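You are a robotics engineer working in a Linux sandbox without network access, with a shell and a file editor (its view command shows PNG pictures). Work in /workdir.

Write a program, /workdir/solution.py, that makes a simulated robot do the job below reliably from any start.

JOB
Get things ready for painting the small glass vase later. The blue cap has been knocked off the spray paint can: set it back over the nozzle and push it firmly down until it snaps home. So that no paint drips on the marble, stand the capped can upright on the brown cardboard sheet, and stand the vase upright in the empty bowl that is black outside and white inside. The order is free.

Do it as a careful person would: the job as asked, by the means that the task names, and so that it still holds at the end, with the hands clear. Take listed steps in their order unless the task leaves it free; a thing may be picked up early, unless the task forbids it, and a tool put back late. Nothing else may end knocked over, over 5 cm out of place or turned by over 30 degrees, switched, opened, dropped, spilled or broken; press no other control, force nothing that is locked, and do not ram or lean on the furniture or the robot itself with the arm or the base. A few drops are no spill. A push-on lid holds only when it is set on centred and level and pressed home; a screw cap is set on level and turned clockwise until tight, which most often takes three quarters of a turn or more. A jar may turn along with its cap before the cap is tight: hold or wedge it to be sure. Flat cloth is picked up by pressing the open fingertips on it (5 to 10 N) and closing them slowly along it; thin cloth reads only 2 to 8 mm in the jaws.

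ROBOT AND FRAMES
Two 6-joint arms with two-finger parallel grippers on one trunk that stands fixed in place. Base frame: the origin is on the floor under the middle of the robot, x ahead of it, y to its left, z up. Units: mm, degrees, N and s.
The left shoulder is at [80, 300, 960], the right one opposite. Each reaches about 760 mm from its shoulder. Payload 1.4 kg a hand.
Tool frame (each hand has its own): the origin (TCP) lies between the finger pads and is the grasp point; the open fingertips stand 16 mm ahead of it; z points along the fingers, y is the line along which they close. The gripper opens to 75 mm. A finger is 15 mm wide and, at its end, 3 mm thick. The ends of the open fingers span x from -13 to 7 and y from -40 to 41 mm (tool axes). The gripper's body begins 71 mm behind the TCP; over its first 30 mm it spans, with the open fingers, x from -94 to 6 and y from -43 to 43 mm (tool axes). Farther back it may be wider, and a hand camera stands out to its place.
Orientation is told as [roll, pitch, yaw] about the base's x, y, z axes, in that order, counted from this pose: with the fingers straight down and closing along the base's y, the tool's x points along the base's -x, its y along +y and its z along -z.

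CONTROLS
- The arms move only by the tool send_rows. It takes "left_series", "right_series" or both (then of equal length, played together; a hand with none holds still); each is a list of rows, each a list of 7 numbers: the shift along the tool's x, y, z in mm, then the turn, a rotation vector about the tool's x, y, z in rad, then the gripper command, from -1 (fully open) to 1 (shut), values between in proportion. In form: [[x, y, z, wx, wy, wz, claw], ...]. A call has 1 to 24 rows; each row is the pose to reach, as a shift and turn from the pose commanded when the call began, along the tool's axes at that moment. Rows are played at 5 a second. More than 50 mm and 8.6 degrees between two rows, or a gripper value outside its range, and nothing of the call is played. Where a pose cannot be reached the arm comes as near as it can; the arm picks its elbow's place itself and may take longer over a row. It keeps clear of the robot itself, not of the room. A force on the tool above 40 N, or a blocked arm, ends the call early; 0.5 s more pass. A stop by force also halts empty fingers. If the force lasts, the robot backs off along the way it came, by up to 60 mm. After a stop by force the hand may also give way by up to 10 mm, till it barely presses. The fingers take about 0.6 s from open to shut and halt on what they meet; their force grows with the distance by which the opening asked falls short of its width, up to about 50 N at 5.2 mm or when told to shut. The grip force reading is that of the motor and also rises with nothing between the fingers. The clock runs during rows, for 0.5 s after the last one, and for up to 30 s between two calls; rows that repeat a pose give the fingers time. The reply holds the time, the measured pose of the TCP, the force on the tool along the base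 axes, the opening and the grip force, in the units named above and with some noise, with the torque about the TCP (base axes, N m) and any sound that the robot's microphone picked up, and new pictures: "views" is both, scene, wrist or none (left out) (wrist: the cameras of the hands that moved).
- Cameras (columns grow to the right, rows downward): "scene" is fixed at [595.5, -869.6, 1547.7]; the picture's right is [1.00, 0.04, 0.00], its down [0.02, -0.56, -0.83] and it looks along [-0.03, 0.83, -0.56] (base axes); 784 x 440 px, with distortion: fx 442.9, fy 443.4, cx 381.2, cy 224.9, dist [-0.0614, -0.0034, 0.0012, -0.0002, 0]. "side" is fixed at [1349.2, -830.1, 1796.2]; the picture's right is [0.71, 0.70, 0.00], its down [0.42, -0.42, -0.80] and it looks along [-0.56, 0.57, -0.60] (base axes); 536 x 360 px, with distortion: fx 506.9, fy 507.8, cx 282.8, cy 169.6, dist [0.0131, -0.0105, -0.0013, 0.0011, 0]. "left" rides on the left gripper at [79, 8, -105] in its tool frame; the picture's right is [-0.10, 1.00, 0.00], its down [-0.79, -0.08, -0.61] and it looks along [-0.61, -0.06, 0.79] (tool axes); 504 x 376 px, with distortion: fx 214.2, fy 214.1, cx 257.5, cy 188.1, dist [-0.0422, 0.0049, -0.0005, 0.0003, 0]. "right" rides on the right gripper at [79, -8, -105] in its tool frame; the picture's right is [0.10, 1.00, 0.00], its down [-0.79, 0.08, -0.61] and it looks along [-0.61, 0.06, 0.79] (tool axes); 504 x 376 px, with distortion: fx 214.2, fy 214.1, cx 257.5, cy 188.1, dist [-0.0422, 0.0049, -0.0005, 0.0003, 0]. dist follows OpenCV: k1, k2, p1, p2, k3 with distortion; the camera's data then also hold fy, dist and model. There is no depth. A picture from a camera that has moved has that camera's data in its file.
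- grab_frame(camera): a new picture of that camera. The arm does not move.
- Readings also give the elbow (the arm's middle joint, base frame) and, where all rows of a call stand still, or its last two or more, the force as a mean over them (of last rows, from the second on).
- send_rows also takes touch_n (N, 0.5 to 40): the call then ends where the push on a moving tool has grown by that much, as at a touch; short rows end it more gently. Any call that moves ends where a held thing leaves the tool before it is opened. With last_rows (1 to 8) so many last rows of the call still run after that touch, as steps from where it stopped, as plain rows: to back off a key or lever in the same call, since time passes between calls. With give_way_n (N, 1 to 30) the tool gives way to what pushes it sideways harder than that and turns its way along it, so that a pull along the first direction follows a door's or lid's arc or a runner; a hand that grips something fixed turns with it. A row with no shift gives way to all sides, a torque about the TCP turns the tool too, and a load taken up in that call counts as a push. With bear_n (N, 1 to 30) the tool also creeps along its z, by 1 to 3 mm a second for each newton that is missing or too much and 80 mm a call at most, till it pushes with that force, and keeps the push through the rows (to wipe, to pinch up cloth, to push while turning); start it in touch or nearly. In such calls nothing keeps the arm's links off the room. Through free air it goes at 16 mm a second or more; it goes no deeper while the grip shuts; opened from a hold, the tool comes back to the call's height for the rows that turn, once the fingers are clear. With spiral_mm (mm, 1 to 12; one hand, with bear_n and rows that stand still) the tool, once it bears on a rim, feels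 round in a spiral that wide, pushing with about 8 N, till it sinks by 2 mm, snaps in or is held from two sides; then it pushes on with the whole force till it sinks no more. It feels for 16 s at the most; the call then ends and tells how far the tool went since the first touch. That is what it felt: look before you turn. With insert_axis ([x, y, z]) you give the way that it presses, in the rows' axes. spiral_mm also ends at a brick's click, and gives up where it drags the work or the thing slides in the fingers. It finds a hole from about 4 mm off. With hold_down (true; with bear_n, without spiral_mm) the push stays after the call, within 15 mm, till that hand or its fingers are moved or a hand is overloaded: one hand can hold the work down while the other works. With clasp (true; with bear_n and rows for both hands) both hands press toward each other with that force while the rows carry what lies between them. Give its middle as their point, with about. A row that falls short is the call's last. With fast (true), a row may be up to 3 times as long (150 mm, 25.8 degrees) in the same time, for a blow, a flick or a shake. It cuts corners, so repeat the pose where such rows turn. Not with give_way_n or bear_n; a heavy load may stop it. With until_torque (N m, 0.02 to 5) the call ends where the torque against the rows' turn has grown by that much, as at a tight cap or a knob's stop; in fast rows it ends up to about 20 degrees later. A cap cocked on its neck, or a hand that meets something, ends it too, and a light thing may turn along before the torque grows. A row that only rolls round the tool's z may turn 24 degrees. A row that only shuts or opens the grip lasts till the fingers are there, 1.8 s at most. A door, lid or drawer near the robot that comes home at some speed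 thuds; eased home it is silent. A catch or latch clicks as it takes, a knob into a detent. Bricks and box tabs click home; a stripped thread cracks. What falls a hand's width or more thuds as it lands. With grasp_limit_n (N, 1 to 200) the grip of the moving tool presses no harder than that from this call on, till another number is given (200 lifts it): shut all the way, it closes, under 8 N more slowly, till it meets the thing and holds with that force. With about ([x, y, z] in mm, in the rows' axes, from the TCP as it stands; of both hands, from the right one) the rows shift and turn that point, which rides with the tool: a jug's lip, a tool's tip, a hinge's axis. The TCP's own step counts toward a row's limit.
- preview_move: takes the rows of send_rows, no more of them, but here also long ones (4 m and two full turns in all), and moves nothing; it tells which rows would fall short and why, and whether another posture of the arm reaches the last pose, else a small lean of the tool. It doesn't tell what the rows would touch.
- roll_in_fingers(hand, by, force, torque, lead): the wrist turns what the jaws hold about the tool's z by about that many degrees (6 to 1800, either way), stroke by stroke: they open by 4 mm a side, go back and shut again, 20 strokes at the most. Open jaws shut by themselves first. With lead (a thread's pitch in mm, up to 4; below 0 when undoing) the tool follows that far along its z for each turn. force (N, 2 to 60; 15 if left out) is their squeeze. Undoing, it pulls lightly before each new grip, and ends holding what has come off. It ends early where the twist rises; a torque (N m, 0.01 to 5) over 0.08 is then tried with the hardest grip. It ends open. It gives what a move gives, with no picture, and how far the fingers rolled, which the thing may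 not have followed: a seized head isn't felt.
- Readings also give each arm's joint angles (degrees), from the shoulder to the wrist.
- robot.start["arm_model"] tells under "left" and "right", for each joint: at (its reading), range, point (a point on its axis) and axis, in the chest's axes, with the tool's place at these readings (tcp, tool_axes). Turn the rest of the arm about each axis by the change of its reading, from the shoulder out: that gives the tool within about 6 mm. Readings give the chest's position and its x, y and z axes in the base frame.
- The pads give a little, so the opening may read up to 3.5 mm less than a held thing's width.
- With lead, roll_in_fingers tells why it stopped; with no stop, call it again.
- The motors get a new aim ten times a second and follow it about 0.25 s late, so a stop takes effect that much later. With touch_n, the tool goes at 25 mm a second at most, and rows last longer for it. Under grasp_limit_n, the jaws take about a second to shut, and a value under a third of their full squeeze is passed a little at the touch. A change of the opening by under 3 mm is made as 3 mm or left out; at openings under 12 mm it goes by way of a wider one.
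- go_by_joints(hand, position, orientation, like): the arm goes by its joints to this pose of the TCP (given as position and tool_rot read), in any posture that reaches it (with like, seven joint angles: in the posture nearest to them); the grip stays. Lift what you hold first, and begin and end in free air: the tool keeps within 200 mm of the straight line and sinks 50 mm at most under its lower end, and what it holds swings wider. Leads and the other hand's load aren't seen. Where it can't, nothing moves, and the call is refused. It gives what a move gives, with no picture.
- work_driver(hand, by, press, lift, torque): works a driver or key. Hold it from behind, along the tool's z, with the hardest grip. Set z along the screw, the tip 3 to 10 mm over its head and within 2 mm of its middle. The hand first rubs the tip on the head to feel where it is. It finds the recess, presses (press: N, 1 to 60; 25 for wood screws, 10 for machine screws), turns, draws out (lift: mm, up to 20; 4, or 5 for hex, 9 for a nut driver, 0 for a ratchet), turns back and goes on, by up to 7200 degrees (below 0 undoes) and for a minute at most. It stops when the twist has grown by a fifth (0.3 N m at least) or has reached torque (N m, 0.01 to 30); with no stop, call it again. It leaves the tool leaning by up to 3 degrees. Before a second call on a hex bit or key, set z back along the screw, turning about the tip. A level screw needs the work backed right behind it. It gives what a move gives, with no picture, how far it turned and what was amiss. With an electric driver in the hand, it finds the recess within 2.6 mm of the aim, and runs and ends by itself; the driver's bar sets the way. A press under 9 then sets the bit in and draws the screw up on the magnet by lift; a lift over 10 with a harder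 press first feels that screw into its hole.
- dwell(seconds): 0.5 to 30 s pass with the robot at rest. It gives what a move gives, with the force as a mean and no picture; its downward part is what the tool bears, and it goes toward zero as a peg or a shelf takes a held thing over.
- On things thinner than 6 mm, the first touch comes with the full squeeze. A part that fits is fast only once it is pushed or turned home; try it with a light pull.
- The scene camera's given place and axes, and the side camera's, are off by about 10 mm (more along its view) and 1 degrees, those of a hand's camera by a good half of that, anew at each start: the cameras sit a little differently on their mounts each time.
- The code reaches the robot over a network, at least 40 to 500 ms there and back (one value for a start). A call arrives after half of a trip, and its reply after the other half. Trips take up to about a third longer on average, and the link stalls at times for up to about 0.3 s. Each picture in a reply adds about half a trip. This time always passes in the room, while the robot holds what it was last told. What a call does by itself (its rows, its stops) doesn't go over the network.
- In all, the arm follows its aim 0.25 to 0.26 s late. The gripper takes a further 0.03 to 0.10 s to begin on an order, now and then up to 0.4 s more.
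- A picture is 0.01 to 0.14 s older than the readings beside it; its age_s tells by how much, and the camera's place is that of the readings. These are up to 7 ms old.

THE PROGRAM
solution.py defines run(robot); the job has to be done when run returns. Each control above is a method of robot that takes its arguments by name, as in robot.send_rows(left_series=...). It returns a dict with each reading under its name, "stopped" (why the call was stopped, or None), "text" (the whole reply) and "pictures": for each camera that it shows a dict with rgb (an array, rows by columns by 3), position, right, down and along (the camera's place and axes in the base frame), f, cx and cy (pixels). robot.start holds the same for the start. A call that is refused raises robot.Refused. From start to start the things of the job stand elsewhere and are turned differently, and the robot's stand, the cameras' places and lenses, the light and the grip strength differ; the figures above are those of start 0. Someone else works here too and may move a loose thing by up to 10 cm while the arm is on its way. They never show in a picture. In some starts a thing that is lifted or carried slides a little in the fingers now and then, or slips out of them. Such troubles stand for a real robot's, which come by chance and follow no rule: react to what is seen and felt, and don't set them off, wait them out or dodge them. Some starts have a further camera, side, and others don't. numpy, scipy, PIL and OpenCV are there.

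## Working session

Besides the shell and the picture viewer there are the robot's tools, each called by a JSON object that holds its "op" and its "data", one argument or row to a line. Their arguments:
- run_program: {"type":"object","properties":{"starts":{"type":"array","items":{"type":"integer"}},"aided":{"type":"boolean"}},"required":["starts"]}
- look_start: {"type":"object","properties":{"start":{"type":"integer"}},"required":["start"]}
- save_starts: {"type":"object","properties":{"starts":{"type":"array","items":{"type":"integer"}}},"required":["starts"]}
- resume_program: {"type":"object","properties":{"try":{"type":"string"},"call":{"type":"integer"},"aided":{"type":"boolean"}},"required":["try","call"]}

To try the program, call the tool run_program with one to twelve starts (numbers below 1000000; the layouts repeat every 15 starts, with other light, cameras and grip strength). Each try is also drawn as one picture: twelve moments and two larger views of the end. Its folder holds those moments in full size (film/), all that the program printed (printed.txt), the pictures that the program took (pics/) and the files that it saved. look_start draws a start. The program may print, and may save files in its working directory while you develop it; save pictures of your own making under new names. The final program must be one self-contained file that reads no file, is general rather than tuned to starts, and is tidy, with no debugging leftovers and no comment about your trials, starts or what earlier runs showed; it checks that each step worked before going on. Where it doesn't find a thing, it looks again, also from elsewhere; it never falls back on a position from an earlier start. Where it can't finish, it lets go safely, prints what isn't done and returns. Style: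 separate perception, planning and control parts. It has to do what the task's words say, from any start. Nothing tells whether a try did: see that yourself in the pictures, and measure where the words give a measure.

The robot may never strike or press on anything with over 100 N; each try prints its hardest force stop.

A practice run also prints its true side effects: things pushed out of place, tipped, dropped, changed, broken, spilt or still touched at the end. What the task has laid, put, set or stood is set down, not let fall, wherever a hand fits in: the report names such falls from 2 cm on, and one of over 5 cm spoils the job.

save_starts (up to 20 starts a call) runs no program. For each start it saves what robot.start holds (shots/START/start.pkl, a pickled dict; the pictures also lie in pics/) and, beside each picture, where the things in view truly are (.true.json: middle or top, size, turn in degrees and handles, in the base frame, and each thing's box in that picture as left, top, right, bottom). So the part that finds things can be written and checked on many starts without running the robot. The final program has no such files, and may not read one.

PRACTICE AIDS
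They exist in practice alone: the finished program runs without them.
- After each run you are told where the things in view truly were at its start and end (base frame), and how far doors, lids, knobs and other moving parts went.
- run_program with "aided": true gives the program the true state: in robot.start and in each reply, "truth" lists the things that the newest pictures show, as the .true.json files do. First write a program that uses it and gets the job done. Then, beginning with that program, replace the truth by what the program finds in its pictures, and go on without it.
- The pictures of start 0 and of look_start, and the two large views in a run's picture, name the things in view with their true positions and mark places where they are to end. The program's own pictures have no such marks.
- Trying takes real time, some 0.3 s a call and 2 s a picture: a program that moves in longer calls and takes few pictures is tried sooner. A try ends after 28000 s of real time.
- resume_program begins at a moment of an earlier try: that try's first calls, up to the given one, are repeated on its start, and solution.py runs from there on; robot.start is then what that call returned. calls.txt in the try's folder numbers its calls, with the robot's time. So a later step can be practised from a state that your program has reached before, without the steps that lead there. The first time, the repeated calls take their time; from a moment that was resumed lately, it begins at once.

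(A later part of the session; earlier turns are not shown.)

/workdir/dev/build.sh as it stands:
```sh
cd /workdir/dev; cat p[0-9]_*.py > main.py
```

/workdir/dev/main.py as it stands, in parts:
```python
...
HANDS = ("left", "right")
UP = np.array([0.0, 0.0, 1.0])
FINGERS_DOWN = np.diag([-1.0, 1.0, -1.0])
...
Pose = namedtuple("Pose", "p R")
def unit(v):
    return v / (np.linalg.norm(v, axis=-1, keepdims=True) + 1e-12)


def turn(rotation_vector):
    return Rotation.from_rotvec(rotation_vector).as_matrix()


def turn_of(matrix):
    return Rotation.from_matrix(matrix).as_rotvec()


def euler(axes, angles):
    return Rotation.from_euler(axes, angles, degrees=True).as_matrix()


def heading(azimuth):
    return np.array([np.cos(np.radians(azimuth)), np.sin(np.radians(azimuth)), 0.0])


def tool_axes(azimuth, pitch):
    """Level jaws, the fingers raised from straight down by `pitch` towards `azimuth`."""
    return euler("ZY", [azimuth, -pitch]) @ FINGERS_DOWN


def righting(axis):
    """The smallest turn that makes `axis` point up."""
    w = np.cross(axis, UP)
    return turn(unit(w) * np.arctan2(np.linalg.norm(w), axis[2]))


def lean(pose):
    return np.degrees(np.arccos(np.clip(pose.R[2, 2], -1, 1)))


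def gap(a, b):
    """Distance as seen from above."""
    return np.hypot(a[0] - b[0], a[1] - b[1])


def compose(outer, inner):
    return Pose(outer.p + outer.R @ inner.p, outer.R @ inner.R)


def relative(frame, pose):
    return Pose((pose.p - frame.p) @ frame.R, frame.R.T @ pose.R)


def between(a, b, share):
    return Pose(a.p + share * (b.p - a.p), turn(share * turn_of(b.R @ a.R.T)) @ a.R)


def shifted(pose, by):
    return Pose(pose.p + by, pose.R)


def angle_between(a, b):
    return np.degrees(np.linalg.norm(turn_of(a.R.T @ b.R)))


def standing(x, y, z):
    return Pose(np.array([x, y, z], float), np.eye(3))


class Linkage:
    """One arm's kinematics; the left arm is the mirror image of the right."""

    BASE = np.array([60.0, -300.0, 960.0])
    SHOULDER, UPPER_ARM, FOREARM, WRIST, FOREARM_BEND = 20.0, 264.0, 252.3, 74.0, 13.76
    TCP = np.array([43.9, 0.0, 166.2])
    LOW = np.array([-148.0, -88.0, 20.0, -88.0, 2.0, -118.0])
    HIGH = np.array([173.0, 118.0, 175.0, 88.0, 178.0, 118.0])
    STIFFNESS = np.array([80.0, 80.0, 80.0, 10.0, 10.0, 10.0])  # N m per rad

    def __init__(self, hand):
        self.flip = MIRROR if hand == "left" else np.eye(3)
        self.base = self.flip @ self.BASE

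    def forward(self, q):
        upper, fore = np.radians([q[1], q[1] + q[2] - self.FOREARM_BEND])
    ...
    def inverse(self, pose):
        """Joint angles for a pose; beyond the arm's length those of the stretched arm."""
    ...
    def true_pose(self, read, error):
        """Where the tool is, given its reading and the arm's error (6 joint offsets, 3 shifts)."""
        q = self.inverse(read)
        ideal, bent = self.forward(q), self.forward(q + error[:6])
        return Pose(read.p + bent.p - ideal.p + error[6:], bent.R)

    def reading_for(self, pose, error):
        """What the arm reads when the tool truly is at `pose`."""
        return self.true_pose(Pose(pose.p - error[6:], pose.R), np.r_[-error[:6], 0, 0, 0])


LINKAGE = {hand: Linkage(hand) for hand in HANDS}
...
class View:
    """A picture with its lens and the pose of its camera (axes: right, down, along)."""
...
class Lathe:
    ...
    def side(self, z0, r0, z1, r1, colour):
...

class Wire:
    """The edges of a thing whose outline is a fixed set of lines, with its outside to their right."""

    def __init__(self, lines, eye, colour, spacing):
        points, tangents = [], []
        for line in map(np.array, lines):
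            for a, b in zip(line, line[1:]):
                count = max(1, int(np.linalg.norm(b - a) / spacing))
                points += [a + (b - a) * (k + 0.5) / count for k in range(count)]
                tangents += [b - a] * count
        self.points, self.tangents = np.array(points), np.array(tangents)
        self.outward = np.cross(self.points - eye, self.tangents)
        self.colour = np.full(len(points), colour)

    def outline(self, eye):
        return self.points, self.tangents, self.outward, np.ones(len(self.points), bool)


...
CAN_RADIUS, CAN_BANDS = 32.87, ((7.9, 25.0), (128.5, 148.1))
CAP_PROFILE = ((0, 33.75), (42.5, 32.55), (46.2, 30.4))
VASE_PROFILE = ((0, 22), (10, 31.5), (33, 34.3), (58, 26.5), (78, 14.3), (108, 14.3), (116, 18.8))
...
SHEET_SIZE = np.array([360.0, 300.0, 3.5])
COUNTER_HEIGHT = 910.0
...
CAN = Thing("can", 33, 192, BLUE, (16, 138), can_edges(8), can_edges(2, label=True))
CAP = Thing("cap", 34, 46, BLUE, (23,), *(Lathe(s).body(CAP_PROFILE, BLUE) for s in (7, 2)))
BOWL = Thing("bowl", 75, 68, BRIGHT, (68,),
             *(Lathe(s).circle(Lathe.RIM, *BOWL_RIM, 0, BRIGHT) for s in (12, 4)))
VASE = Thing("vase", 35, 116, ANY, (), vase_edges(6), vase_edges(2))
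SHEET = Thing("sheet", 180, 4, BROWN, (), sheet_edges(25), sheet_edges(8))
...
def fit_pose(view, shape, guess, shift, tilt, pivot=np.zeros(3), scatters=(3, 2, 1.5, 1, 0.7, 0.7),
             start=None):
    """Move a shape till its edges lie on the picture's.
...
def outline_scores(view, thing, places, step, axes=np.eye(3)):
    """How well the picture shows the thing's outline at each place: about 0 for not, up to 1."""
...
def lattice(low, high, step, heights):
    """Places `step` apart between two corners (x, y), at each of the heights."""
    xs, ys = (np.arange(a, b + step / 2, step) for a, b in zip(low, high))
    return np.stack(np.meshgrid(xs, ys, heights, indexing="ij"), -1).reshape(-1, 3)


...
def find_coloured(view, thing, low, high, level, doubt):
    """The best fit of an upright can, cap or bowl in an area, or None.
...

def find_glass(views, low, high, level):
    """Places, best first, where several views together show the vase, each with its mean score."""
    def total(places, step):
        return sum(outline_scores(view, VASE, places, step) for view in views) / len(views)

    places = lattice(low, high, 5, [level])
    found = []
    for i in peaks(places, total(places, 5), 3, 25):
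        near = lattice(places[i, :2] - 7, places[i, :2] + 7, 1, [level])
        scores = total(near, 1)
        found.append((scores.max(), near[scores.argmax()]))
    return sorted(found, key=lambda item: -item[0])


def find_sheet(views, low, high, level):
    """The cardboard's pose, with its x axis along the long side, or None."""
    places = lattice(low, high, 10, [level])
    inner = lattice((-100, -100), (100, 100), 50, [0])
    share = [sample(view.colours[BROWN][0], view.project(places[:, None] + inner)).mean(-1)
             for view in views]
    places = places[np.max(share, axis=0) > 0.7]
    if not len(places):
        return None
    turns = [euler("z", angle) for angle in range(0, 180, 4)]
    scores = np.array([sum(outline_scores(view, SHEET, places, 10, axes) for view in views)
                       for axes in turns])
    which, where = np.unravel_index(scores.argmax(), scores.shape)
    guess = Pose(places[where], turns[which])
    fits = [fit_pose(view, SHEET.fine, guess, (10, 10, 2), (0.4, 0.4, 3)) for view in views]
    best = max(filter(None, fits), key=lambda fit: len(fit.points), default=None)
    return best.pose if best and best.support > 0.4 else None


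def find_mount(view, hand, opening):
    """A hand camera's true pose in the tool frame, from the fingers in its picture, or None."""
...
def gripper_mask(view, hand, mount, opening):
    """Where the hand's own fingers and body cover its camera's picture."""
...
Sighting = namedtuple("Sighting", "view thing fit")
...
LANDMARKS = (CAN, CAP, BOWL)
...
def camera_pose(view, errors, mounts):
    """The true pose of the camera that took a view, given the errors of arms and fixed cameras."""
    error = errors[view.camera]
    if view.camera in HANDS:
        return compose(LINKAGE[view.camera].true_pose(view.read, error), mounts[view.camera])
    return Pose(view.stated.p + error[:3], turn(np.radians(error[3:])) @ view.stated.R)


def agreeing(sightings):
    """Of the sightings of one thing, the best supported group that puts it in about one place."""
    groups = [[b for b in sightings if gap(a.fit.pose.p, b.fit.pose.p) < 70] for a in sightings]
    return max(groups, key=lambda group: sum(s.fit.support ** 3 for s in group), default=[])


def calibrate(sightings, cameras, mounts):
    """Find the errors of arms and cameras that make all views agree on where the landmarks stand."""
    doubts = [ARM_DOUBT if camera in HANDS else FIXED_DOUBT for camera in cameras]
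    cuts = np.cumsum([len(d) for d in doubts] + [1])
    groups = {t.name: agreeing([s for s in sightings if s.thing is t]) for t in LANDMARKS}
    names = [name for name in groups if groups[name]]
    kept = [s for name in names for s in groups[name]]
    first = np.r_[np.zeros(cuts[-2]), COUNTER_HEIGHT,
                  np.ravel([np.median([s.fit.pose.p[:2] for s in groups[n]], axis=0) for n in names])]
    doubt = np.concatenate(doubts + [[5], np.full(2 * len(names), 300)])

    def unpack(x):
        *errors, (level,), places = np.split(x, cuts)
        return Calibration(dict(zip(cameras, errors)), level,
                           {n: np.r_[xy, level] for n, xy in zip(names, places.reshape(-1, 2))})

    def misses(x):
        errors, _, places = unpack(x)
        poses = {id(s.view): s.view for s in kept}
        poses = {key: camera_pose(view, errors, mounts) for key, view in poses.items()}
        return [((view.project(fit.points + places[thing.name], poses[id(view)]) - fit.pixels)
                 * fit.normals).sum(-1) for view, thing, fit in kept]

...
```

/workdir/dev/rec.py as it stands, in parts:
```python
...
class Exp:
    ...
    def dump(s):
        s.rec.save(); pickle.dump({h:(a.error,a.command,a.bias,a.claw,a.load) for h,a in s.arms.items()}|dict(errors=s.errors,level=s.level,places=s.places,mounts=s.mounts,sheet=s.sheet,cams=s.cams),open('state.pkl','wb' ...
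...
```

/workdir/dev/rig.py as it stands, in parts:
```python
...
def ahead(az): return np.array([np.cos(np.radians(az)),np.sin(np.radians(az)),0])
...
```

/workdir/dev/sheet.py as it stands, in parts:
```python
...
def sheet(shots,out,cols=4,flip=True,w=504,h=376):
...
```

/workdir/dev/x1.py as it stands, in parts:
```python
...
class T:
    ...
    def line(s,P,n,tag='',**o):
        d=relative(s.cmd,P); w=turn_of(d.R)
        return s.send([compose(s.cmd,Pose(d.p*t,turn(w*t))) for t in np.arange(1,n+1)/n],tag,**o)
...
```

View /workdir/pics/m.png

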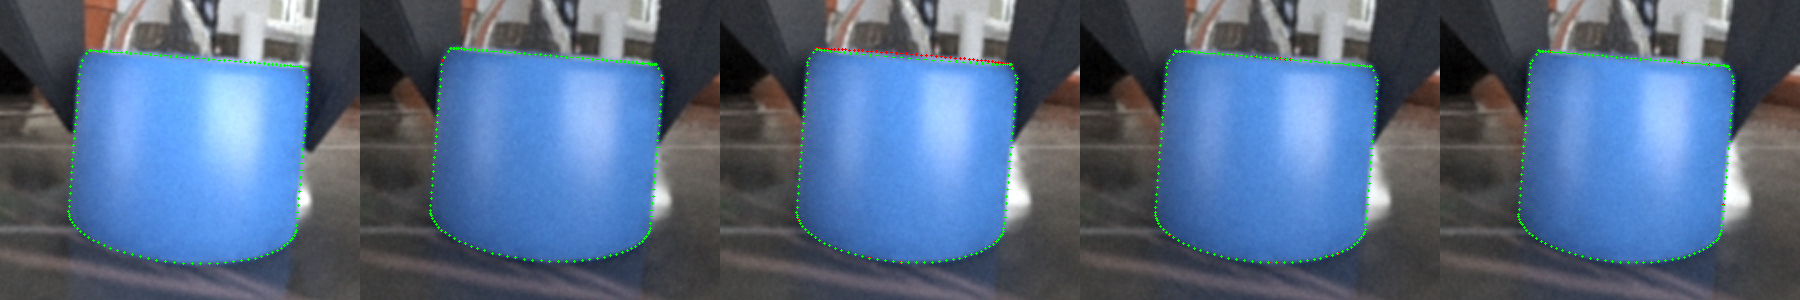

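```bash
cd /workdir/dev; python - <<'E'
import pickle
d=pickle.load(open('/workdir/runs/013_start4/rec.pkl','rb'))
for n,k,r in d['calls']:
    if 'heard' in r['text'] or 'out of reach' in r['text']: print({a:b for a,b in r.items() if not a.startswith(('left','right_','chest','text','truth','pictures'))})
d=pickle.load(open('/workdir/runs/007_start2/rec.pkl','rb'))
for n,k,r in d['calls']:
    if n=='go_by_joints': print(r['text'][-200:], r['stopped']); break
E
python - <<'E'
s=open('/workdir/dev/p1_see.py').read()
s=s.replace('''class Wire:''','''class Pinched:
    """The edges of a shape that is pressed narrower along its y axis."""

    def __init__(self, shape, share):
        self.shape, self.scale, self.colour = shape, np.array([1, share, 1]), shape.colour

    def outline(self, eye):
        points, tangents, outward, seen = self.shape.outline(eye / self.scale)
        return points * self.scale, tangents * self.scale, outward / self.scale, seen


class Wire:''')
open('/workdir/dev/p1_see.py','w').write(s)
E
cat > p2_scene.py <<'E'
class Scene:
    """What is known of the room: the errors of arms and cameras, and where the things stand."""

    AREA = (330, -600), (880, 450)

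    def __init__(self, link):
        self.link = link
        self.fixed = [camera for camera in link.readings["pictures"] if camera not in HANDS]
        self.errors = {camera: np.zeros(9 if camera in HANDS else 6) for camera in (*HANDS, *self.fixed)}
        self.mounts, self.poses, self.level = {}, {}, COUNTER_HEIGHT

    def view(self, camera):
        view = self.link.view(camera)
        view.pose = camera_pose(view, self.errors, self.mounts)
        if camera in HANDS:
            view.gripper = gripper_mask(view, camera, self.mounts[camera], self.link.opening(camera))
        return view

    def learn_mount(self, hand):
        """Find how a hand's camera sits; tells whether the fingers showed well enough."""
        view = self.link.view(hand)
        mount = find_mount(view, hand, self.link.opening(hand))
        self.mounts[hand] = mount or relative(view.read, view.stated)
        return mount is not None

    def calibrate(self, views):
        sightings = [Sighting(view, thing, fit) for view in views for thing in LANDMARKS
                     if (fit := find_coloured(view, thing, *self.AREA, COUNTER_HEIGHT,
                                              5 if view.camera in HANDS else 1.5))]
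        (errors, self.level, places), _ = calibrate(sightings, list(self.errors), self.mounts)
        self.errors.update(errors)
        self.poses = {thing: standing(*place) for thing, place in places.items()}
        for view in views:
            view.pose = camera_pose(view, self.errors, self.mounts)

    def search(self, thing, views):
        """Look for a thing all over the counter; tells whether it was found."""
        if thing is SHEET:
            pose = find_sheet(views, *self.AREA, self.level)
        elif thing is VASE:
            found = find_glass(views, *self.AREA, self.level, self.others(VASE))
            pose = standing(*found[0][1]) if found and found[0][0] > 0.25 else None
        else:
            group = agreeing([Sighting(view, thing, fit) for view in views
                              if (fit := find_coloured(view, thing, *self.AREA, self.level, 1))])
            pose = standing(*np.median([s.fit.pose.p for s in group], axis=0)) if group else None
        self.poses.pop(thing, None)
        if pose:
            self.poses[thing] = pose
        return pose is not None

    def spot(self, thing, view, within=130):
        """Find a thing again near its last place; gives how far it has moved, or None."""
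        last = self.poses[thing].p
        area = last[:2] - within, last[:2] + within, last[2]
        if thing is SHEET:
            pose = find_sheet([view], *area)
        else:
            fit = fit_glass(view, *area, self.others(VASE)) if thing is VASE else find_coloured(view, thing, *area, 0.7)
            pose = fit and upright(fit.pose, thing.height / 2)
        if not pose:
            return None
        self.poses[thing] = pose
        return gap(pose.p, last)

    def others(self, *things):
        """The things that stand up from the counter, apart from the named ones."""
        return {thing: pose.p for thing, pose in self.poses.items() if thing not in (SHEET, *things)}

    def in_hand(self, thing, view, expected, height):
        """The pose of a held thing, which may have slid from the expected one, or None."""
        shapes = [thing.fine]
        if thing is CAP:
            shapes.append(Pinched(CAP.fine, (self.link.opening(view.camera) + 0.8) / (2 * CAP.radius - 2)))
        fits = [fit_pose(view, shape, expected, 8, 5, height * UP, (5, 4, 3, 2, 1.5, 1, 0.7, 0.7),
                         start=shifted(expected, -slid * UP)) for shape in shapes for slid in (0, 8, 16)]
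        best = max(filter(None, fits), key=lambda fit: fit.support, default=None)
        return best.pose if best and best.support > 0.5 else None

    def cap_on_can(self, view):
        """Whether the picture shows the cap sitting level and centred on the can."""
        if self.spot(CAN, view, 40) is None:
            return False
        seat = shifted(self.poses[CAN], CAP_SEAT * UP)
        fit = fit_pose(view, CAP.fine, seat, 5, 5, 23 * UP, (5, 4, 3, 2, 1.5, 1, 0.7, 0.7))
        if not fit or fit.support < 0.6:
            return False
        self.poses[CAP] = fit.pose
        return gap(fit.pose.p, seat.p) < 5 and abs(fit.pose.p[2] - seat.p[2]) < 3.5 and lean(fit.pose) < 5


E
python - <<'E'
s=open('/workdir/dev/p1_see.py').read()
s=s.replace('''def find_glass(views, low, high, level):
    """Places, best first, where several views together show the vase, each with its mean score."""
    def total(places, step):
        return sum(outline_scores(view, VASE, places, step) for view in views) / len(views)

    places = lattice(low, high, 5, [level])
''','''def find_glass(views, low, high, level, others):
    """Free places, best first, where the views together show the vase, each with its mean score."""
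    def total(places, step):
        return sum(outline_scores(view, VASE, places, step) for view in views) / len(views)

    places = lattice(low, high, 5, [level])
    for thing, place in others.items():
        places = places[gap(places.T, place) > thing.radius + 20]
''')
s=s.replace('''def find_sheet(''','''def fit_glass(view, low, high, level, others):
    """The best fit of the upright vase in an area of one near view, or None."""
    fits = [fit_pose(view, VASE.fine, standing(*place), (8, 8, 3), 0.7, VASE.height / 2 * UP)
            for score, place in find_glass([view], low, high, level, others) if score > 0.25]
    best = max(filter(None, fits), key=lambda fit: fit.support, default=None)
    return best if best and best.support > 0.5 else None


def find_sheet(''')
s=s.replace("CAP_PROFILE = ","CAP_SEAT = 155.5  # height of the cap's edge on the can\nBOWL_FLOOR = 12.0\nCAP_PROFILE = ")
open('/workdir/dev/p1_see.py','w').write(s)
s=open('/workdir/dev/p2_cal.py').read()
s=s.replace("{t.name: agreeing([s for s in sightings if s.thing is t]) for t in LANDMARKS}","{thing: agreeing([s for s in sightings if s.thing is thing]) for thing in LANDMARKS}")
s=s.replace("names = [name for name in groups if groups[name]]","things = [thing for thing in groups if groups[thing]]").replace("for name in names for s in groups[name]","for thing in things for s in groups[thing]").replace("for s in groups[n]], axis=0) for n in names","for s in groups[t]], axis=0) for t in things").replace("len(names)","len(things)").replace("{n: np.r_[xy, level] for n, xy in zip(names,","{t: np.r_[xy, level] for t, xy in zip(things,").replace("places[thing.name]","places[thing]")
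open('/workdir/dev/p2_cal.py','w').write(s)
s=open('/workdir/dev/p0_head.py').read()
s=s.replace('''class Linkage:''','''def upright(pose, height):
    """The upright pose that shares the point at `height` on its z axis with `pose`."""
    return standing(*(pose.p + height * (pose.R[:, 2] - UP)))


def azimuth_of(direction):
    return np.degrees(np.arctan2(direction[1], direction[0]))


class Linkage:''')
s=s.replace("LOW = np.array([-148.0, -88.0, 20.0, -88.0, 2.0, -118.0])","LOW = np.array([-90.0, -55.0, 20.0, -88.0, 2.0, -118.0])").replace("HIGH = np.array([173.0, 118.0, 175.0, 88.0, 178.0, 118.0])","HIGH = np.array([90.0, 118.0, 160.0, 88.0, 178.0, 118.0])")
open('/workdir/dev/p0_head.py','w').write(s)
E
cat > p3_plan.py <<'E'
# ======================================================================================
# Planning: which hand, from where, and by which route
# ======================================================================================

Grip = namedtuple("Grip", "height pitches force openings weight run_in")
Way = namedtuple("Way", "hand pitch azimuth")

GRIP_DEPTH = 6  # the grasp point goes this far past a thing's axis
GRIPS = {  # run_in: stops of the approach, as distances behind and above the grasp
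    CAN: Grip(112, (65, 70, 60, 75, 80), 30, (60, 70), 4.0, ((190, 70), (145, 35), (100, 10), (55, 0), (0, 0))),
    CAP: Grip(33, (50, 46, 54, 58), 5, (48, 67), 0.1, ((170, 130), (130, 90), (90, 50), (55, 15), (0, 0))),
    VASE: Grip(89, (65, 70, 60, 75, 80), 15, (22, 36), 1.5, ((190, 90), (145, 55), (100, 25), (55, 5), (0, 0))),
}
CARRY_HEIGHT = 28  # of a carried thing's foot over what it passes
NOZZLE_CLEARANCE = CAN.height + 14 - CAP_SEAT  # of the cap over its seat, to pass over the nozzle
FINGERTIP = np.array([7.0, 0.0, 15.0])  # the edge that presses the cap, in the tool frame
HARDEST_PRESS = 40


def box(*spans):
    return np.stack(np.meshgrid(*(np.linspace(*span) for span in spans)), -1).reshape(-1, 3)


HAND_HULL = np.concatenate([
    [(x, side * y, z) for side in (-1, 1) for x, y, z in
     ((7, 40, 15), (-6, 40, 13), (7, 45, -13), (-37, 40, -23), (7, 54, -35), (7, 63, -60), (-20, 63, -60))],
    box((-94, 6, 5), (-43, 43, 4), (-71, -101, 2)),
    box((-80, -8, 3), (-36, 36, 3), (-130, -190, 3)),
    box((68, 100, 2), (-30, 30, 3), (-121, -121, 1)),
    box((30, 85, 3), (-30, 30, 3), (-95, -95, 1)),
])


def hull_of(thing, held):
    """Points on a held thing's outside, in the tool frame."""
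    rings = [thing.radius * heading(a) + z * UP for a in range(0, 360, 45) for z in (0, thing.height / 2)]
    return np.array(rings) @ held.R.T + held.p


def clearance(pose, hull, others):
    """The least distance between a hull and the things that stand about."""
    points = (hull @ pose.R.T + pose.p).T
    least = np.inf
    for thing, place in others.items():
        out = np.array([gap(points, place) - thing.radius, points[2] - place[2] - thing.height])
        least = min(least, (np.hypot(*out.clip(0)) + out.max(0).clip(max=0)).min())
    return least


def merit(hand, poses, hull, others):
    """Above 0 where all poses are in reach and touch nothing; 20 where they are so with ease."""
    slack = min(LINKAGE[hand].slack(pose) for pose in poses)
    return min(20, 1.5 * (slack - 3), *(clearance(pose, hull, others) - 4 for pose in poses))


def bearing(hand, place):
    return azimuth_of(place - LINKAGE[hand].base)


def polar(hand, radius, inward, height, pitch):
    """A pose by its distance from the shoulder and its angle towards the other arm's side."""
    azimuth = -inward if hand == "left" else inward
    return Pose(LINKAGE[hand].base * [1, 1, 0] + radius * heading(azimuth) + height * UP,
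                tool_axes(azimuth, pitch))


def perch(hand, towards=None):
    """A pose above everything on the counter, facing a place or else straight ahead."""
    azimuth = 0 if towards is None else np.clip(bearing(hand, towards), -45, 45)
    return polar(hand, 300, -azimuth if hand == "left" else azimuth, 1170, 50)


def pose_at(way, point, back=0, up=0):
    """The hand's pose behind and above a point; it rises where it cannot come farther back."""
    room = max(0, gap(point, LINKAGE[way.hand].base) - 255)
    return Pose(point - min(back, room) * heading(way.azimuth) + (up + max(0, back - room) / 2) * UP,
                tool_axes(way.azimuth, way.pitch))


def grasp_pose(way, thing, place, back=0, up=0):
    return pose_at(way, place + GRIPS[thing].height * UP + GRIP_DEPTH * heading(way.azimuth), back, up)


def best_way(hand, pitch, thing, place, stops, others):
    """The best direction from which to hold a thing at a place, with its merit."""
    ways = {swing: Way(hand, pitch, bearing(hand, place) + swing) for swing in (0, -12, 12, -24, 24, -36, 36)}
    return max(((merit(hand, [grasp_pose(way, thing, place, *stop) for stop in stops], HAND_HULL, others)
                 - 0.15 * abs(swing), way) for swing, way in ways.items()), key=lambda item: item[0])


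def setting_stops(above):
    return (0, above), (0, 0), (80, 10)


def plan_grasp(thing, source, target, above, others):
    """The way to take a thing so that it can be lowered from `above` onto a target, or None."""
    grip, options = GRIPS[thing], []
    for hand in HANDS:
        for rank, pitch in enumerate(grip.pitches):
            taking, way = best_way(hand, pitch, thing, source, (*grip.run_in, (0, CARRY_HEIGHT)), others)
            setting, _ = best_way(hand, pitch, thing, target, setting_stops(above), others)
            if min(taking, setting) > 0:
                far = gap(source, LINKAGE[hand].base) + gap(target, LINKAGE[hand].base)
                options.append((min(taking, setting) - 1.5 * rank - far / 100, way))
    return max(options, key=lambda item: item[0])[1] if options else None


def route(hand, start, goal, hull, others):
    """Poses that lead from start to goal, as low and as straight as the things about allow."""
    across = unit(np.cross(goal.p - start.p, UP))
    options = []
    for rise, aside in ((None, 0), (0, 0), (0, 70), (0, -70), (50, 0), (0, 130), (0, -130), (120, 0)):
        poses = [goal]
        if rise is not None:
            top = max(start.p[2], goal.p[2]) + rise
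            first, last = (shifted(pose, (top - pose.p[2]) * UP) for pose in (start, goal))
            poses = [first, shifted(between(first, last, 0.5), aside * across), last, goal]
        samples = [between(a, b, t) for a, b in zip([start] + poses, poses) for t in np.linspace(0.1, 1, 10)]
        options.append((merit(hand, samples, hull, others) - len(options), poses))
    poses = max(options, key=lambda item: item[0])[1]
    return [b for a, b in zip([start] + poses, poses) if np.linalg.norm(b.p - a.p) > 3 or b is goal]


def plan_press(top, others):
    """The steepest way of the nearer hand to press straight down on a point, or None."""
    hand = min(HANDS, key=lambda hand: gap(top, LINKAGE[hand].base))
    linkage = LINKAGE[hand]
    for pitch in range(46, 84, 3):
        way = Way(hand, pitch, bearing(hand, top))
        touch = press_pose(way, top)
        q = linkage.inverse(touch)
        pressing = linkage.forward(q - linkage.give(q, FINGERTIP, HARDEST_PRESS * UP))
        if linkage.slack(pressing) > 4 and merit(hand, [touch, shifted(touch, 25 * UP)], HAND_HULL, others) > 8:
            return way
    return None


def press_pose(way, top, back=0, up=0):
    return pose_at(way, top - tool_axes(way.azimuth, way.pitch) @ FINGERTIP, back, up)


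def off_middle(sheet, place):
    """How far a place lies from the sheet's middle, as a share of the way to its edge."""
    return abs((place - sheet.p) @ sheet.R[:, :2] / (SHEET_SIZE[:2] / 2)).max(-1)


def capping_spot(sheet, others):
    """The place on the sheet, nearest its middle, where a hand can lower the cap onto the can."""
    spots = lattice(-SHEET_SIZE[:2] / 2 + 60, SHEET_SIZE[:2] / 2 - 60, 10, [SHEET_SIZE[2]]) @ sheet.R.T + sheet.p
    for spot in spots[np.argsort(off_middle(sheet, spots) + gap(spots.T, sheet.p) / 1000)]:
        free = all(gap(spot, place) > thing.radius + 90 for thing, place in others.items())
        if free and can_be_capped(spot, 14):
            return spot
    return None


def can_be_capped(place, slack):
    over = place + (CAP_SEAT + NOZZLE_CLEARANCE) * UP
    return any(LINKAGE[hand].slack(grasp_pose(Way(hand, max(GRIPS[CAP].pitches), bearing(hand, place)), CAP, over))
               > slack for hand in HANDS)


E
cat > p4_ctl.py <<'E'
# ======================================================================================
# Control
# ======================================================================================

OPEN, SHUT = -1.0, 1.0
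NO_LOAD = np.zeros(3), np.zeros(3)


class Setback(Exception):
    """A step did not go as planned; its text tells what was seen or felt."""


class Link:
    """The connection to the robot, with its newest readings and what its microphone has heard."""

    def __init__(self, robot):
        self.robot, self.readings, self.heard = robot, robot.start, []

    def call(self, name, **arguments):
        try:
            reply = getattr(self.robot, name)(**arguments)
        except self.robot.Refused as refusal:
            raise Setback(f"{name} was refused: {refusal}") from None
        if "left_position" in reply:
            self.readings = reply
        self.heard += [line for line in reply["text"].splitlines() if line.startswith("heard")]
        return reply

    def read_pose(self, hand):
        axes = euler("xyz", self.readings[hand + "_tool_rot"]) @ FINGERS_DOWN
        return Pose(np.array(self.readings[hand + "_position"], float), axes)

    def opening(self, hand):
        return self.readings[hand + "_opening"]

    def view(self, camera):
        if camera in HANDS:
            self.call("dwell", seconds=0.5)
        picture = self.call("grab_frame", camera=camera)["pictures"][camera]
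        return View(camera, picture, self.read_pose(camera) if camera in HANDS else None)


class Arm:
    """Moves one hand between true poses, making up for its error, its friction and its load.

    The joints are springs, so a force is made by commanding them past the pose that they hold.
    """

    FRICTION = np.array([0.25, 0.55, 0.65, 0.75, 0.3, 0.25])  # degrees by which a joint trails

    def __init__(self, link, hand, errors):
        self.link, self.hand, self.errors, self.linkage = link, hand, errors, LINKAGE[hand]
        self.command, self.claw = link.read_pose(hand), OPEN
        self.adrift = False  # after a stop the commanded pose is only roughly known
        self.bias = np.zeros(6)
        self.load = NO_LOAD  # a point in the tool frame, and the force on it

    @property
    def pose(self):
        return self.linkage.true_pose(self.link.read_pose(self.hand), self.errors[self.hand])

    @property
    def joints(self):
        return self.linkage.inverse(self.link.read_pose(self.hand))

    def joints_for(self, pose):
        return self.linkage.inverse(self.linkage.reading_for(pose, self.errors[self.hand]))

    def give(self, q, point, force):
        return self.linkage.give(q + self.errors[self.hand][:6], point, force)

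    def play(self, commands, **options):
        while np.linalg.norm(commands[0].p - self.command.p) > 45 or angle_between(commands[0], self.command) > 8:
            self.play([between(self.command, commands[0], 0.3)])
        steps = [relative(self.command, command) for command in commands]
        series = [[*map(float, step.p), *map(float, turn_of(step.R)), self.claw] for step in steps]
        reply = self.link.call("send_rows", **{self.hand + "_series": series}, **options)
        self.command = commands[-1]
        if reply["stopped"] or "out of reach" in reply["text"]:
            self.command, self.adrift = self.link.read_pose(self.hand), True
            raise Setback(reply["stopped"] or f"the {self.hand} hand fell short of a pose")

    def move(self, target, speed=150):
        """One straight move with soft ends, at about `speed` mm/s."""
        here = self.pose
        seconds = max(np.linalg.norm(target.p - here.p) / speed, angle_between(here, target) / 24)
        count = max(1, int(np.ceil(5 * seconds)) + (seconds > 0.2))
        if count > 24:
            self.move(between(here, target, 0.5), speed)
            return self.move(target, speed)
        t = np.arange(1, count + 1) / count
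        path = [self.joints] + [self.joints_for(between(here, target, share))
                                for share in t - 0.08 * np.sin(2 * np.pi * t)]
        lead, commands = np.zeros(6), []
        for before, q in zip(path, path[1:]):
            lead = np.clip(lead + 10 * (q - before), -1, 1)
            commands.append(self.linkage.forward(q + self.bias + lead * self.FRICTION - self.give(q, *self.load)))
        self.play(commands)

    def settle(self, target, speed=150, across=1.2, height=3.0):
        """Move, then correct till the hand is within the tolerances (mm) and about a degree."""
        for _ in range(6):
            self.move(target, speed)
            miss = self.joints_for(target) - self.joints
            self.bias = np.clip(self.bias + 0.25 * miss.clip(-1, 1), -1.5, 1.5)
            here = self.pose
            if (gap(here.p, target.p) < across and abs(here.p[2] - target.p[2]) < height
                    and angle_between(here, target) < 1):
                break

    def lift(self, height, point, weight):
        """Raise a thing that hangs at `point` (tool frame), and learn its weight from the sag."""
        target = shifted(self.pose, height * UP)
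        for _ in range(4):
            self.load = point, -weight * UP
            self.move(target, 40)
            per_newton = self.give(self.joints, point, -UP)
            extra = (self.joints - self.joints_for(target)) @ per_newton / (per_newton @ per_newton)
            if abs(extra) < 0.6:
                break
            weight = np.clip(weight + extra, 0, 7)

    def push(self, point, forces):
        """Hold the pose and bear down at `point` (tool frame) with each of the forces in turn."""
        q = self.joints
        self.play([self.linkage.forward(q + self.bias - self.give(q, point, force * UP)) for force in forces])

    def grip(self, claw, force=200):
        self.claw = claw
        self.play([self.command] * 8, grasp_limit_n=force)

    def take_bearings(self):
        """In free air: command the pose outright, so that it is known again after a stop."""
        if self.adrift:
            angles = Rotation.from_matrix(self.command.R @ FINGERS_DOWN).as_euler("xyz", degrees=True)
            self.link.call("go_by_joints", hand=self.hand, position=self.command.p.tolist(),
                           orientation=angles.tolist())
            self.adrift, self.bias = False, np.zeros(6)


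E
cat > p5_job.py <<'E'
# ======================================================================================
# The job
# ======================================================================================

MOUNT_POSES = (310, 0, 1220, 72), (310, 20, 1230, 80), (310, -15, 1200, 62)
SURVEY_POSES = (330, 15, 1160, 55), (300, 35, 1170, 43), (250, 8, 1140, 32)
SECOND_LOOK_POSES = (360, 42, 1165, 52), (380, 22, 1165, 45), (330, -10, 1160, 45)


class Hand:
    """What one hand can do with its eye on the work: fetch a thing, carry it and set it down."""

    def __init__(self, link, scene, name):
        self.link, self.scene, self.name = link, scene, name
        self.arm = Arm(link, name, scene.errors)
        self.thing = self.held = None  # what it holds, and that thing's pose in the tool frame

    def look(self):
        return self.scene.view(self.name)

    def rise(self):
        """From wherever it starts, come up in front of the counter and learn the camera's mount."""
        x, y, z = self.arm.pose.p
        self.arm.move(Pose(np.array([min(x, 330), y, max(z, 1010)]), tool_axes(0, 12)))
        self.arm.move(polar(self.name, 250, 0, 1140, 33))
        for pose in MOUNT_POSES:
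            self.arm.move(polar(self.name, *pose))
            if self.scene.learn_mount(self.name):
                break

    def look_about(self, poses):
        views = []
        for pose in poses:
            self.arm.move(polar(self.name, *pose))
            views.append(self.look())
        return views

    def travel(self, goal, speed=150):
        hull = np.concatenate([HAND_HULL, hull_of(self.thing, self.held)]) if self.thing else HAND_HULL
        for pose in route(self.name, self.arm.pose, goal, hull, self.scene.others(self.thing)):
            self.arm.move(pose, speed)

    def back_out(self, distance=85):
        here = self.arm.pose
        way = Way(self.name, 0, azimuth_of(here.R[:, 2]))
        self.arm.move(Pose(pose_at(way, here.p, distance, 10).p, here.R), 70)

    def park(self):
        here = self.arm.pose
        if here.p[2] < perch(self.name).p[2] - 15:
            self.travel(perch(self.name, here.p))
        self.arm.move(perch(self.name))
        self.arm.take_bearings()

    def watch(self, thing, limit=20):
        """Look again for a thing that the hand is making for."""
        moved = self.scene.spot(thing, self.look())
        if moved is None:
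            del self.scene.poses[thing]
            raise Setback(f"the {thing.name} is not where it was")
        if moved > limit:
            raise Setback(f"the {thing.name} is {moved:.0f} mm from where it was")

    def fetch(self, thing, way):
        grip, poses = GRIPS[thing], self.scene.poses
        self.arm.move(perch(self.name, poses[thing].p))
        self.travel(grasp_pose(way, thing, poses[thing].p, *grip.run_in[0]))
        self.watch(thing, 30)
        for stop in grip.run_in[1:]:
            move = self.arm.settle if stop[0] < 80 else self.arm.move
            move(grasp_pose(way, thing, poses[thing].p, *stop), 70)
            self.watch(thing)
        if gap(self.arm.pose.p, grasp_pose(way, thing, poses[thing].p).p) > 3:
            self.arm.settle(grasp_pose(way, thing, poses[thing].p), 40)
        self.arm.grip(SHUT, grip.force)
        held = relative(self.arm.pose, Pose(poses[thing].p, euler("z", way.azimuth)))
        self.thing, self.held = thing, Pose(held.p * [1, 0, 1], held.R)
        self.check_grip()
        self.arm.lift(CARRY_HEIGHT, self.held.p + self.held.R[:, 2] * 0.4 * thing.height, grip.weight)
        self.check_hold()

    def check_grip(self):
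        low, high = GRIPS[self.thing].openings
        if not low < self.link.opening(self.name) < high:
            raise Setback(f"the jaws read {self.link.opening(self.name):.0f} mm, not the {self.thing.name}'s width")

    def check_hold(self):
        """Make sure that the thing is still held and see how it sits now; gives the picture."""
        view = self.look()
        self.check_grip()
        pose = self.scene.in_hand(self.thing, view, compose(self.arm.pose, self.held), GRIPS[self.thing].height)
        if pose:
            self.held = relative(self.arm.pose, pose)
        return view

    def holding_at(self, way, place, back=0, up=0):
        """The hand's pose that has the held thing upright behind and above a place."""
        foot, axes = pose_at(way, place, back, up)
        axes = righting(axes @ self.held.R[:, 2]) @ axes
        return Pose(foot - axes @ self.held.p, axes)

    def way_to(self, place, above):
        pitch = np.degrees(np.arccos(-self.held.R[2, 2]))
        return best_way(self.name, pitch, self.thing, place, setting_stops(above), self.scene.others(self.thing))[1]

    def set_down(self, way, place):
        """Lower the thing till what is below bears it, then let go and back out."""
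        point, force = self.arm.load
        for _ in range(5):
            self.arm.move(self.holding_at(way, place), 25)
            before = self.arm.pose.p[2]
            self.arm.push(point, np.linspace(force[2], 1.5, 7)[1:])
            sunk = before - self.arm.pose.p[2]
            if sunk < 6:
                break
            place = place - sunk * UP
        self.arm.push(point, [0])
        self.scene.poses[self.thing] = upright(compose(self.arm.pose, self.held), 0)
        self.release()
        self.back_out()

    def release(self):
        self.thing, self.held, self.arm.load = None, None, NO_LOAD
        self.arm.grip(OPEN)


class Job:
    def __init__(self, robot):
        self.link = Link(robot)
        self.scene = Scene(self.link)
        self.hands = {name: Hand(self.link, self.scene, name) for name in HANDS}

    def look_about(self, poses):
        views = [view for hand in self.hands.values() for view in hand.look_about(poses)]
        return views + [self.scene.view(camera) for camera in self.scene.fixed]

    def survey(self):
        views = []
        for hand in self.hands.values():
            hand.rise()
        views = self.look_about(SURVEY_POSES)
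        self.scene.calibrate(views)
        for thing in (SHEET, VASE):
            self.scene.search(thing, views)

    def place_of(self, thing):
        """Where a thing stands; if that is not known, it is looked for from several sides."""
        for poses in (SURVEY_POSES, SECOND_LOOK_POSES):
            if thing not in self.scene.poses:
                self.scene.search(thing, self.look_about(poses))
        if thing not in self.scene.poses:
            raise Setback(f"the {thing.name} is nowhere to be seen")
        return self.scene.poses[thing].p

    def fetch(self, thing, target, above):
        way = plan_grasp(thing, self.place_of(thing), target, above, self.scene.others(thing))
        if not way:
            raise Setback(f"no hand can take the {thing.name} where it stands")
        hand = self.hands[way.hand]
        hand.fetch(thing, way)
        return hand

    def move_can(self, spot):
        hand = self.fetch(CAN, spot, CARRY_HEIGHT)
        way = hand.way_to(spot, CARRY_HEIGHT)
        hand.travel(hand.holding_at(way, spot, up=CARRY_HEIGHT), 90)
        hand.check_hold()
        hand.arm.settle(hand.holding_at(way, spot, up=15), 40, across=3)
        hand.set_down(way, spot)
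        hand.watch(CAN)
        hand.park()

    def put_cap_on(self):
        def seat():
            return self.scene.poses[CAN].p + CAP_SEAT * UP

        hand = self.fetch(CAP, seat(), NOZZLE_CLEARANCE)
        way = hand.way_to(seat(), NOZZLE_CLEARANCE)
        hand.travel(hand.holding_at(way, seat(), 80, NOZZLE_CLEARANCE), 110)
        if self.scene.spot(CAN, hand.check_hold()) is None:
            raise Setback("the can is not where it was")
        hand.arm.settle(hand.holding_at(way, seat(), 45, NOZZLE_CLEARANCE), 50, across=3, height=2.5)
        for up in (NOZZLE_CLEARANCE, 28, 14, 6):
            hand.arm.settle(hand.holding_at(way, seat(), up=up), 40, across=1.2 if up < 20 else 3)
            self.scene.spot(CAN, hand.check_hold(), 12)
        hand.set_down(way, seat())
        if not self.scene.cap_on_can(hand.look()):
            raise Setback("the cap does not sit level on the can")

    def press_cap(self):
        def top():
            return self.scene.poses[CAN].p + (CAP_SEAT + CAP.height) * UP

        way = plan_press(top(), self.scene.others(CAN, CAP))
        hand = self.hands[way.hand]
        hand.travel(press_pose(way, top(), 70, 20))
        hand.arm.grip(0.5)
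        hand.watch(CAN)
        hand.arm.settle(press_pose(way, top(), up=12), 60, across=2)
        hand.watch(CAN)
        hand.arm.settle(press_pose(way, top(), up=5), 20, across=1.5)
        hand.arm.move(press_pose(way, top(), up=-1), 15)
        since = len(self.link.heard)
        for force in range(24, HARDEST_PRESS + 1, 4):
            hand.arm.push(FINGERTIP, np.r_[np.linspace(0, force, 11)[1:], [force] * 4, np.linspace(force, 1, 10)[1:]])
            print("pressed", force, self.link.heard[since:])
            if any("snap" in sound for sound in self.link.heard[since:]):
                break
        hand.arm.move(press_pose(way, top(), up=20), 40)
        hand.back_out()
        hand.arm.grip(OPEN)
        print("seated", self.scene.cap_on_can(hand.look()))
        hand.park()

    def move_vase(self):
        def floor():
            return self.place_of(BOWL) + BOWL_FLOOR * UP

        above = BOWL.height - BOWL_FLOOR + 20
        hand = self.fetch(VASE, floor(), above)
        way = hand.way_to(floor(), above)
        hand.travel(hand.holding_at(way, floor(), 70, above), 90)
        self.scene.spot(BOWL, hand.check_hold())
        for up in (above, 20):
            hand.arm.settle(hand.holding_at(way, floor(), up=up), 50, across=2)
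            self.scene.spot(BOWL, hand.check_hold(), 12)
        hand.set_down(way, floor())
        hand.look()
        hand.park()


def run(robot):
    job = Job(robot)
    job.survey()
    for step in (lambda: job.move_can(capping_spot(job.scene.poses[SHEET], job.scene.others(CAN))), job.put_cap_on, job.press_cap, job.move_vase):
        for _ in range(3):
            try:
                step()
                break
            except Setback as setback:
                print(setback)
                for hand in job.hands.values():
                    if hand.arm.pose.p[2] < 1135 or hand.thing:
                        hand.release(); hand.back_out(); hand.park()
E
sh build.sh; cat > trace.py <<'E'
"""Development wrapper: runs main.run with recording and a trace."""
import sys; sys.path.insert(0,'/workdir/dev')
import main as M, pickle, time, numpy as np, functools
np.set_printoptions(precision=1,suppress=True,linewidth=200)
N={'can':'spray paint can','cap':'lid','bowl':'cereal bowl','vase':'bud vase','sheet':'scrap cardboard sheet'}
LOG=open('trace.txt','w'); VIEWS=[]; STATE={}
def log(*a): print(*a,file=LOG,flush=True)
class Rec:
    def __init__(s,robot):
        s.r=robot; s.start=robot.start; s.Refused=robot.Refused; s.n=0; s.t=0; s.truth={}; s.calls=[]; s.upd(robot.start)
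    def upd(s,r):
        for t in r.get('truth',[]): s.truth[t['name']]=t
    def __getattr__(s,n):
        f=getattr(s.r,n)
        def g(**k):
            r=f(**k); s.upd(r); s.n+=1; s.t=r.get('time',s.t); s.calls.append((n,k,{a:b for a,b in r.items() if a!='pictures'}))
            if n=='grab_frame': STATE['pic']=r['pictures'][k['camera']]
            ex=[l for l in r['text'].split('\n') if not l.startswith(('time','left_','right_','chest','taken','stops so')) and 'allow a turn' not in l]
            if ex: log('   >>',s.n,s.t,ex); print('>>',s.n,ex)
            return r
        return g
def tr(name):
    t=STATE['rec'].truth.get(N[name])
    return '' if not t or 'centre' not in t else f"true {t['centre'][:2]} foot {t.get('foot_top_z',[0])[0]} tilt {t.get('tilt')}"
def wrap(cls,name,after=None,before=None):
    f=getattr(cls,name)
    @functools.wraps(f)
    def g(*a,**k):
        if before: before(*a,**k)
        r=f(*a,**k)
        if after: after(r,*a,**k)
        return r
    setattr(cls,name,g)
def P(p): return None if p is None else f'{p.p} lean {p.R[:2,2]*57.3}'
def fmt(x): return x.name if isinstance(x,M.Thing) else f'{x.hand} p{x.pitch:.0f} a{x.azimuth:.0f}' if isinstance(x,M.Way) else '' if isinstance(x,(M.View,M.Pose,list)) else str(np.round(x,1)) if isinstance(x,(np.ndarray,float)) else str(x)[:20]
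def sup(r,*a,**k): STATE['sup']=max(STATE.get('sup',0),r.support if r else 0)
def clr(*a,**k): STATE['sup']=0
wrap(M,'fit_pose',sup)
def kept(r,s,c):
    VIEWS.append(dict(n=STATE['rec'].n,camera=c,pic=STATE['pic'],pose=r.pose,read=r.read,mount=s.mounts.get(c),opening=s.link.opening(c) if c in M.HANDS else None,truth={k:STATE['rec'].truth.get(v) for k,v in N.items()},poses={t.name:p for t,p in s.poses.items()},level=s.level))
wrap(M.Scene,'view',kept)
wrap(M.Scene,'spot',lambda r,s,t,*a,**k:log(f"    v{len(VIEWS)-1} spot",t.name,r if r is None else round(r,1),'sup %.2f'%STATE['sup'],s.poses[t].p if t in s.poses else None,tr(t.name)),clr)
wrap(M.Scene,'in_hand',lambda r,s,t,v,e,*a:log(f"    v{len(VIEWS)-1} in_hand",t.name,'sup %.2f'%STATE['sup'],P(r),r and r.p-e.p,'o',s.link.opening(v.camera),tr(t.name)),clr)
wrap(M.Scene,'search',lambda r,s,t,*a:log('  search',t.name,s.poses[t].p if t in s.poses else None,tr(t.name)))
wrap(M.Scene,'calibrate',lambda r,s,*a:log('  cal',round(s.level,1),{h:s.errors[h] for h in M.HANDS},[(t.name,p.p[:2],tr(t.name)[:22]) for t,p in s.poses.items()]))
wrap(M.Scene,'cap_on_can',lambda r,s,*a:log('    cap_on_can',r,P(s.poses.get(M.CAP)),tr('cap')))
wrap(M.Arm,'lift',lambda r,s,*a:log('    lifted w %.1f'%-s.load[1][2],'bias',s.bias))
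def pushb(s,*a): STATE['z']=s.pose.p
wrap(M.Arm,'push',lambda r,s,p,f:log('    push %.1f'%max(f),s.pose.p-STATE['z']),pushb)
for cls in(M.Job,M.Hand):
    for n in [n for n in vars(cls) if not n.startswith('_') and callable(getattr(cls,n)) and n not in('look','holding_at','check_grip','check_hold','watch','place_of','way_to','look_about','travel','back_out','release')]:
        wrap(cls,n,before=lambda s,*a,n=n,cls=cls,**k:log('' if cls is M.Job else '  ',n,getattr(s,'name',''),*map(fmt,a),f"[call {STATE['rec'].n} t {STATE['rec'].t} cpu {time.process_time():.0f}]"))
M.print=lambda *a:(log('PRINT',*a),print(*a))
def run(robot):
    rec=STATE['rec']=Rec(robot)
    try: M.run(rec)
    finally:
        pickle.dump(dict(views=VIEWS,calls=rec.calls),open('trace.pkl','wb')); log('END',*[f'{n}: {tr(n)};' for n in N],'cpu %.0f'%time.process_time())
E
cp trace.py ../solution.py; rm -f ../solution_main.py; python -c "
import main as M"
```

```text
{'stopped': None, 'time': 203.3, "right joints allow a turn about the tool's z of": [120.0, -120.0], 'heard': 'snap'}
{'stopped': 'stopped in row 11 (right hand): the arm was blocked (hand on something outside); the commanded pose is now the measured one', 'time': 217.8, 'right hand out of reach, approached as far as the arm can': 'row 10 (row 10: joint 4 at its end (1 is at the shoulder); short by 4.0 mm and 2.0 degrees)', "right joints allow a turn about the tool's z of": [120.0, -120.0], 'stops so far': 1, 'stopped in row 11 (right hand)': 'the arm was blocked (hand on something outside); the commanded pose is now the measured one'}
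, 118.2, 53.2, 90.3, -0.3]
right_elbow: [116.0, -300.1, 1222.1]
chest position: [-0.1, -0.1, 959.9]
chest axes: [[1.0, 0.0, 0.0], [0.0, 1.0, 0.0], [0.0, 0.0, 1.0]]
stops so far: 1, the hardest at 45 N None
```

{"op": "run_program", "data": {
  "starts": [4],
  "aided": true
}}

```text
start 4: the program ran to its end; ended at 369 s after 233 calls; force stops 0; side effects: none; picture: runs/015_start4/film.png
truly, at the start (base frame, mm): spray paint can middle [531.0, -155.0, 998.0], turned -101.0 degrees; spray card top [545.0, -345.0, 913.0], turned 0.0 degrees; bud vase middle [561.0, 76.0, 968.0], turned 90.0 degrees; cereal bowl middle [548.0, 254.0, 944.0], turned 147.0 degrees; scrap cardboard sheet middle [545.0, -345.0, 912.0], turned 0.0 degrees; lid middle [470.0, -20.0, 933.0], turned -90.0 degrees; spray button middle [531.0, -155.0, 1096.0], slid to -0.0 (shut 0.0, open 3.0); left pot cupboard door middle [402.0, 381.0, 484.0], turned to 0.0 degrees (shut 0.0, open 108.0)
truly, at the end (base frame, mm): spray paint can middle [544.0, -345.0, 1002.0], turned -123.0 degrees; spray card top [545.0, -345.0, 913.0], turned 0.0 degrees; bud vase middle [555.0, 253.0, 976.0], turned 118.0 degrees; cereal bowl middle [548.0, 254.0, 944.0], turned 147.0 degrees; lid middle [544.0, -345.0, 1091.0], turned -139.0 degrees; scrap cardboard sheet middle [545.0, -345.0, 912.0], turned 0.0 degrees; clay plant pot middle [730.0, 400.0, 969.0], turned -90.0 degrees
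truly, parts that move: spray button slides from 0 (shut) to 3 (open) mm: -0 at the start, -0 to -0 on the way, -0 at the end; left pot cupboard door turns from 0 (shut) to 108 (open) degrees: 0 at the start, 0 to 0 on the way, 0 at the end; top tool unit drawer slides from 0 (shut) to 475 (open) mm: 0 at the start, 0 to 0 on the way, 0 at the end; kitchen scale tare button slides from 0 (shut) to 2 (open) mm: -0 at the start, -0 to -0 on the way, -0 at the end
>> 125 ['heard: snap']
pressed 24 ['heard: snap']
seated True
the vase is 86 mm from where it was
the vase is not where it was
```

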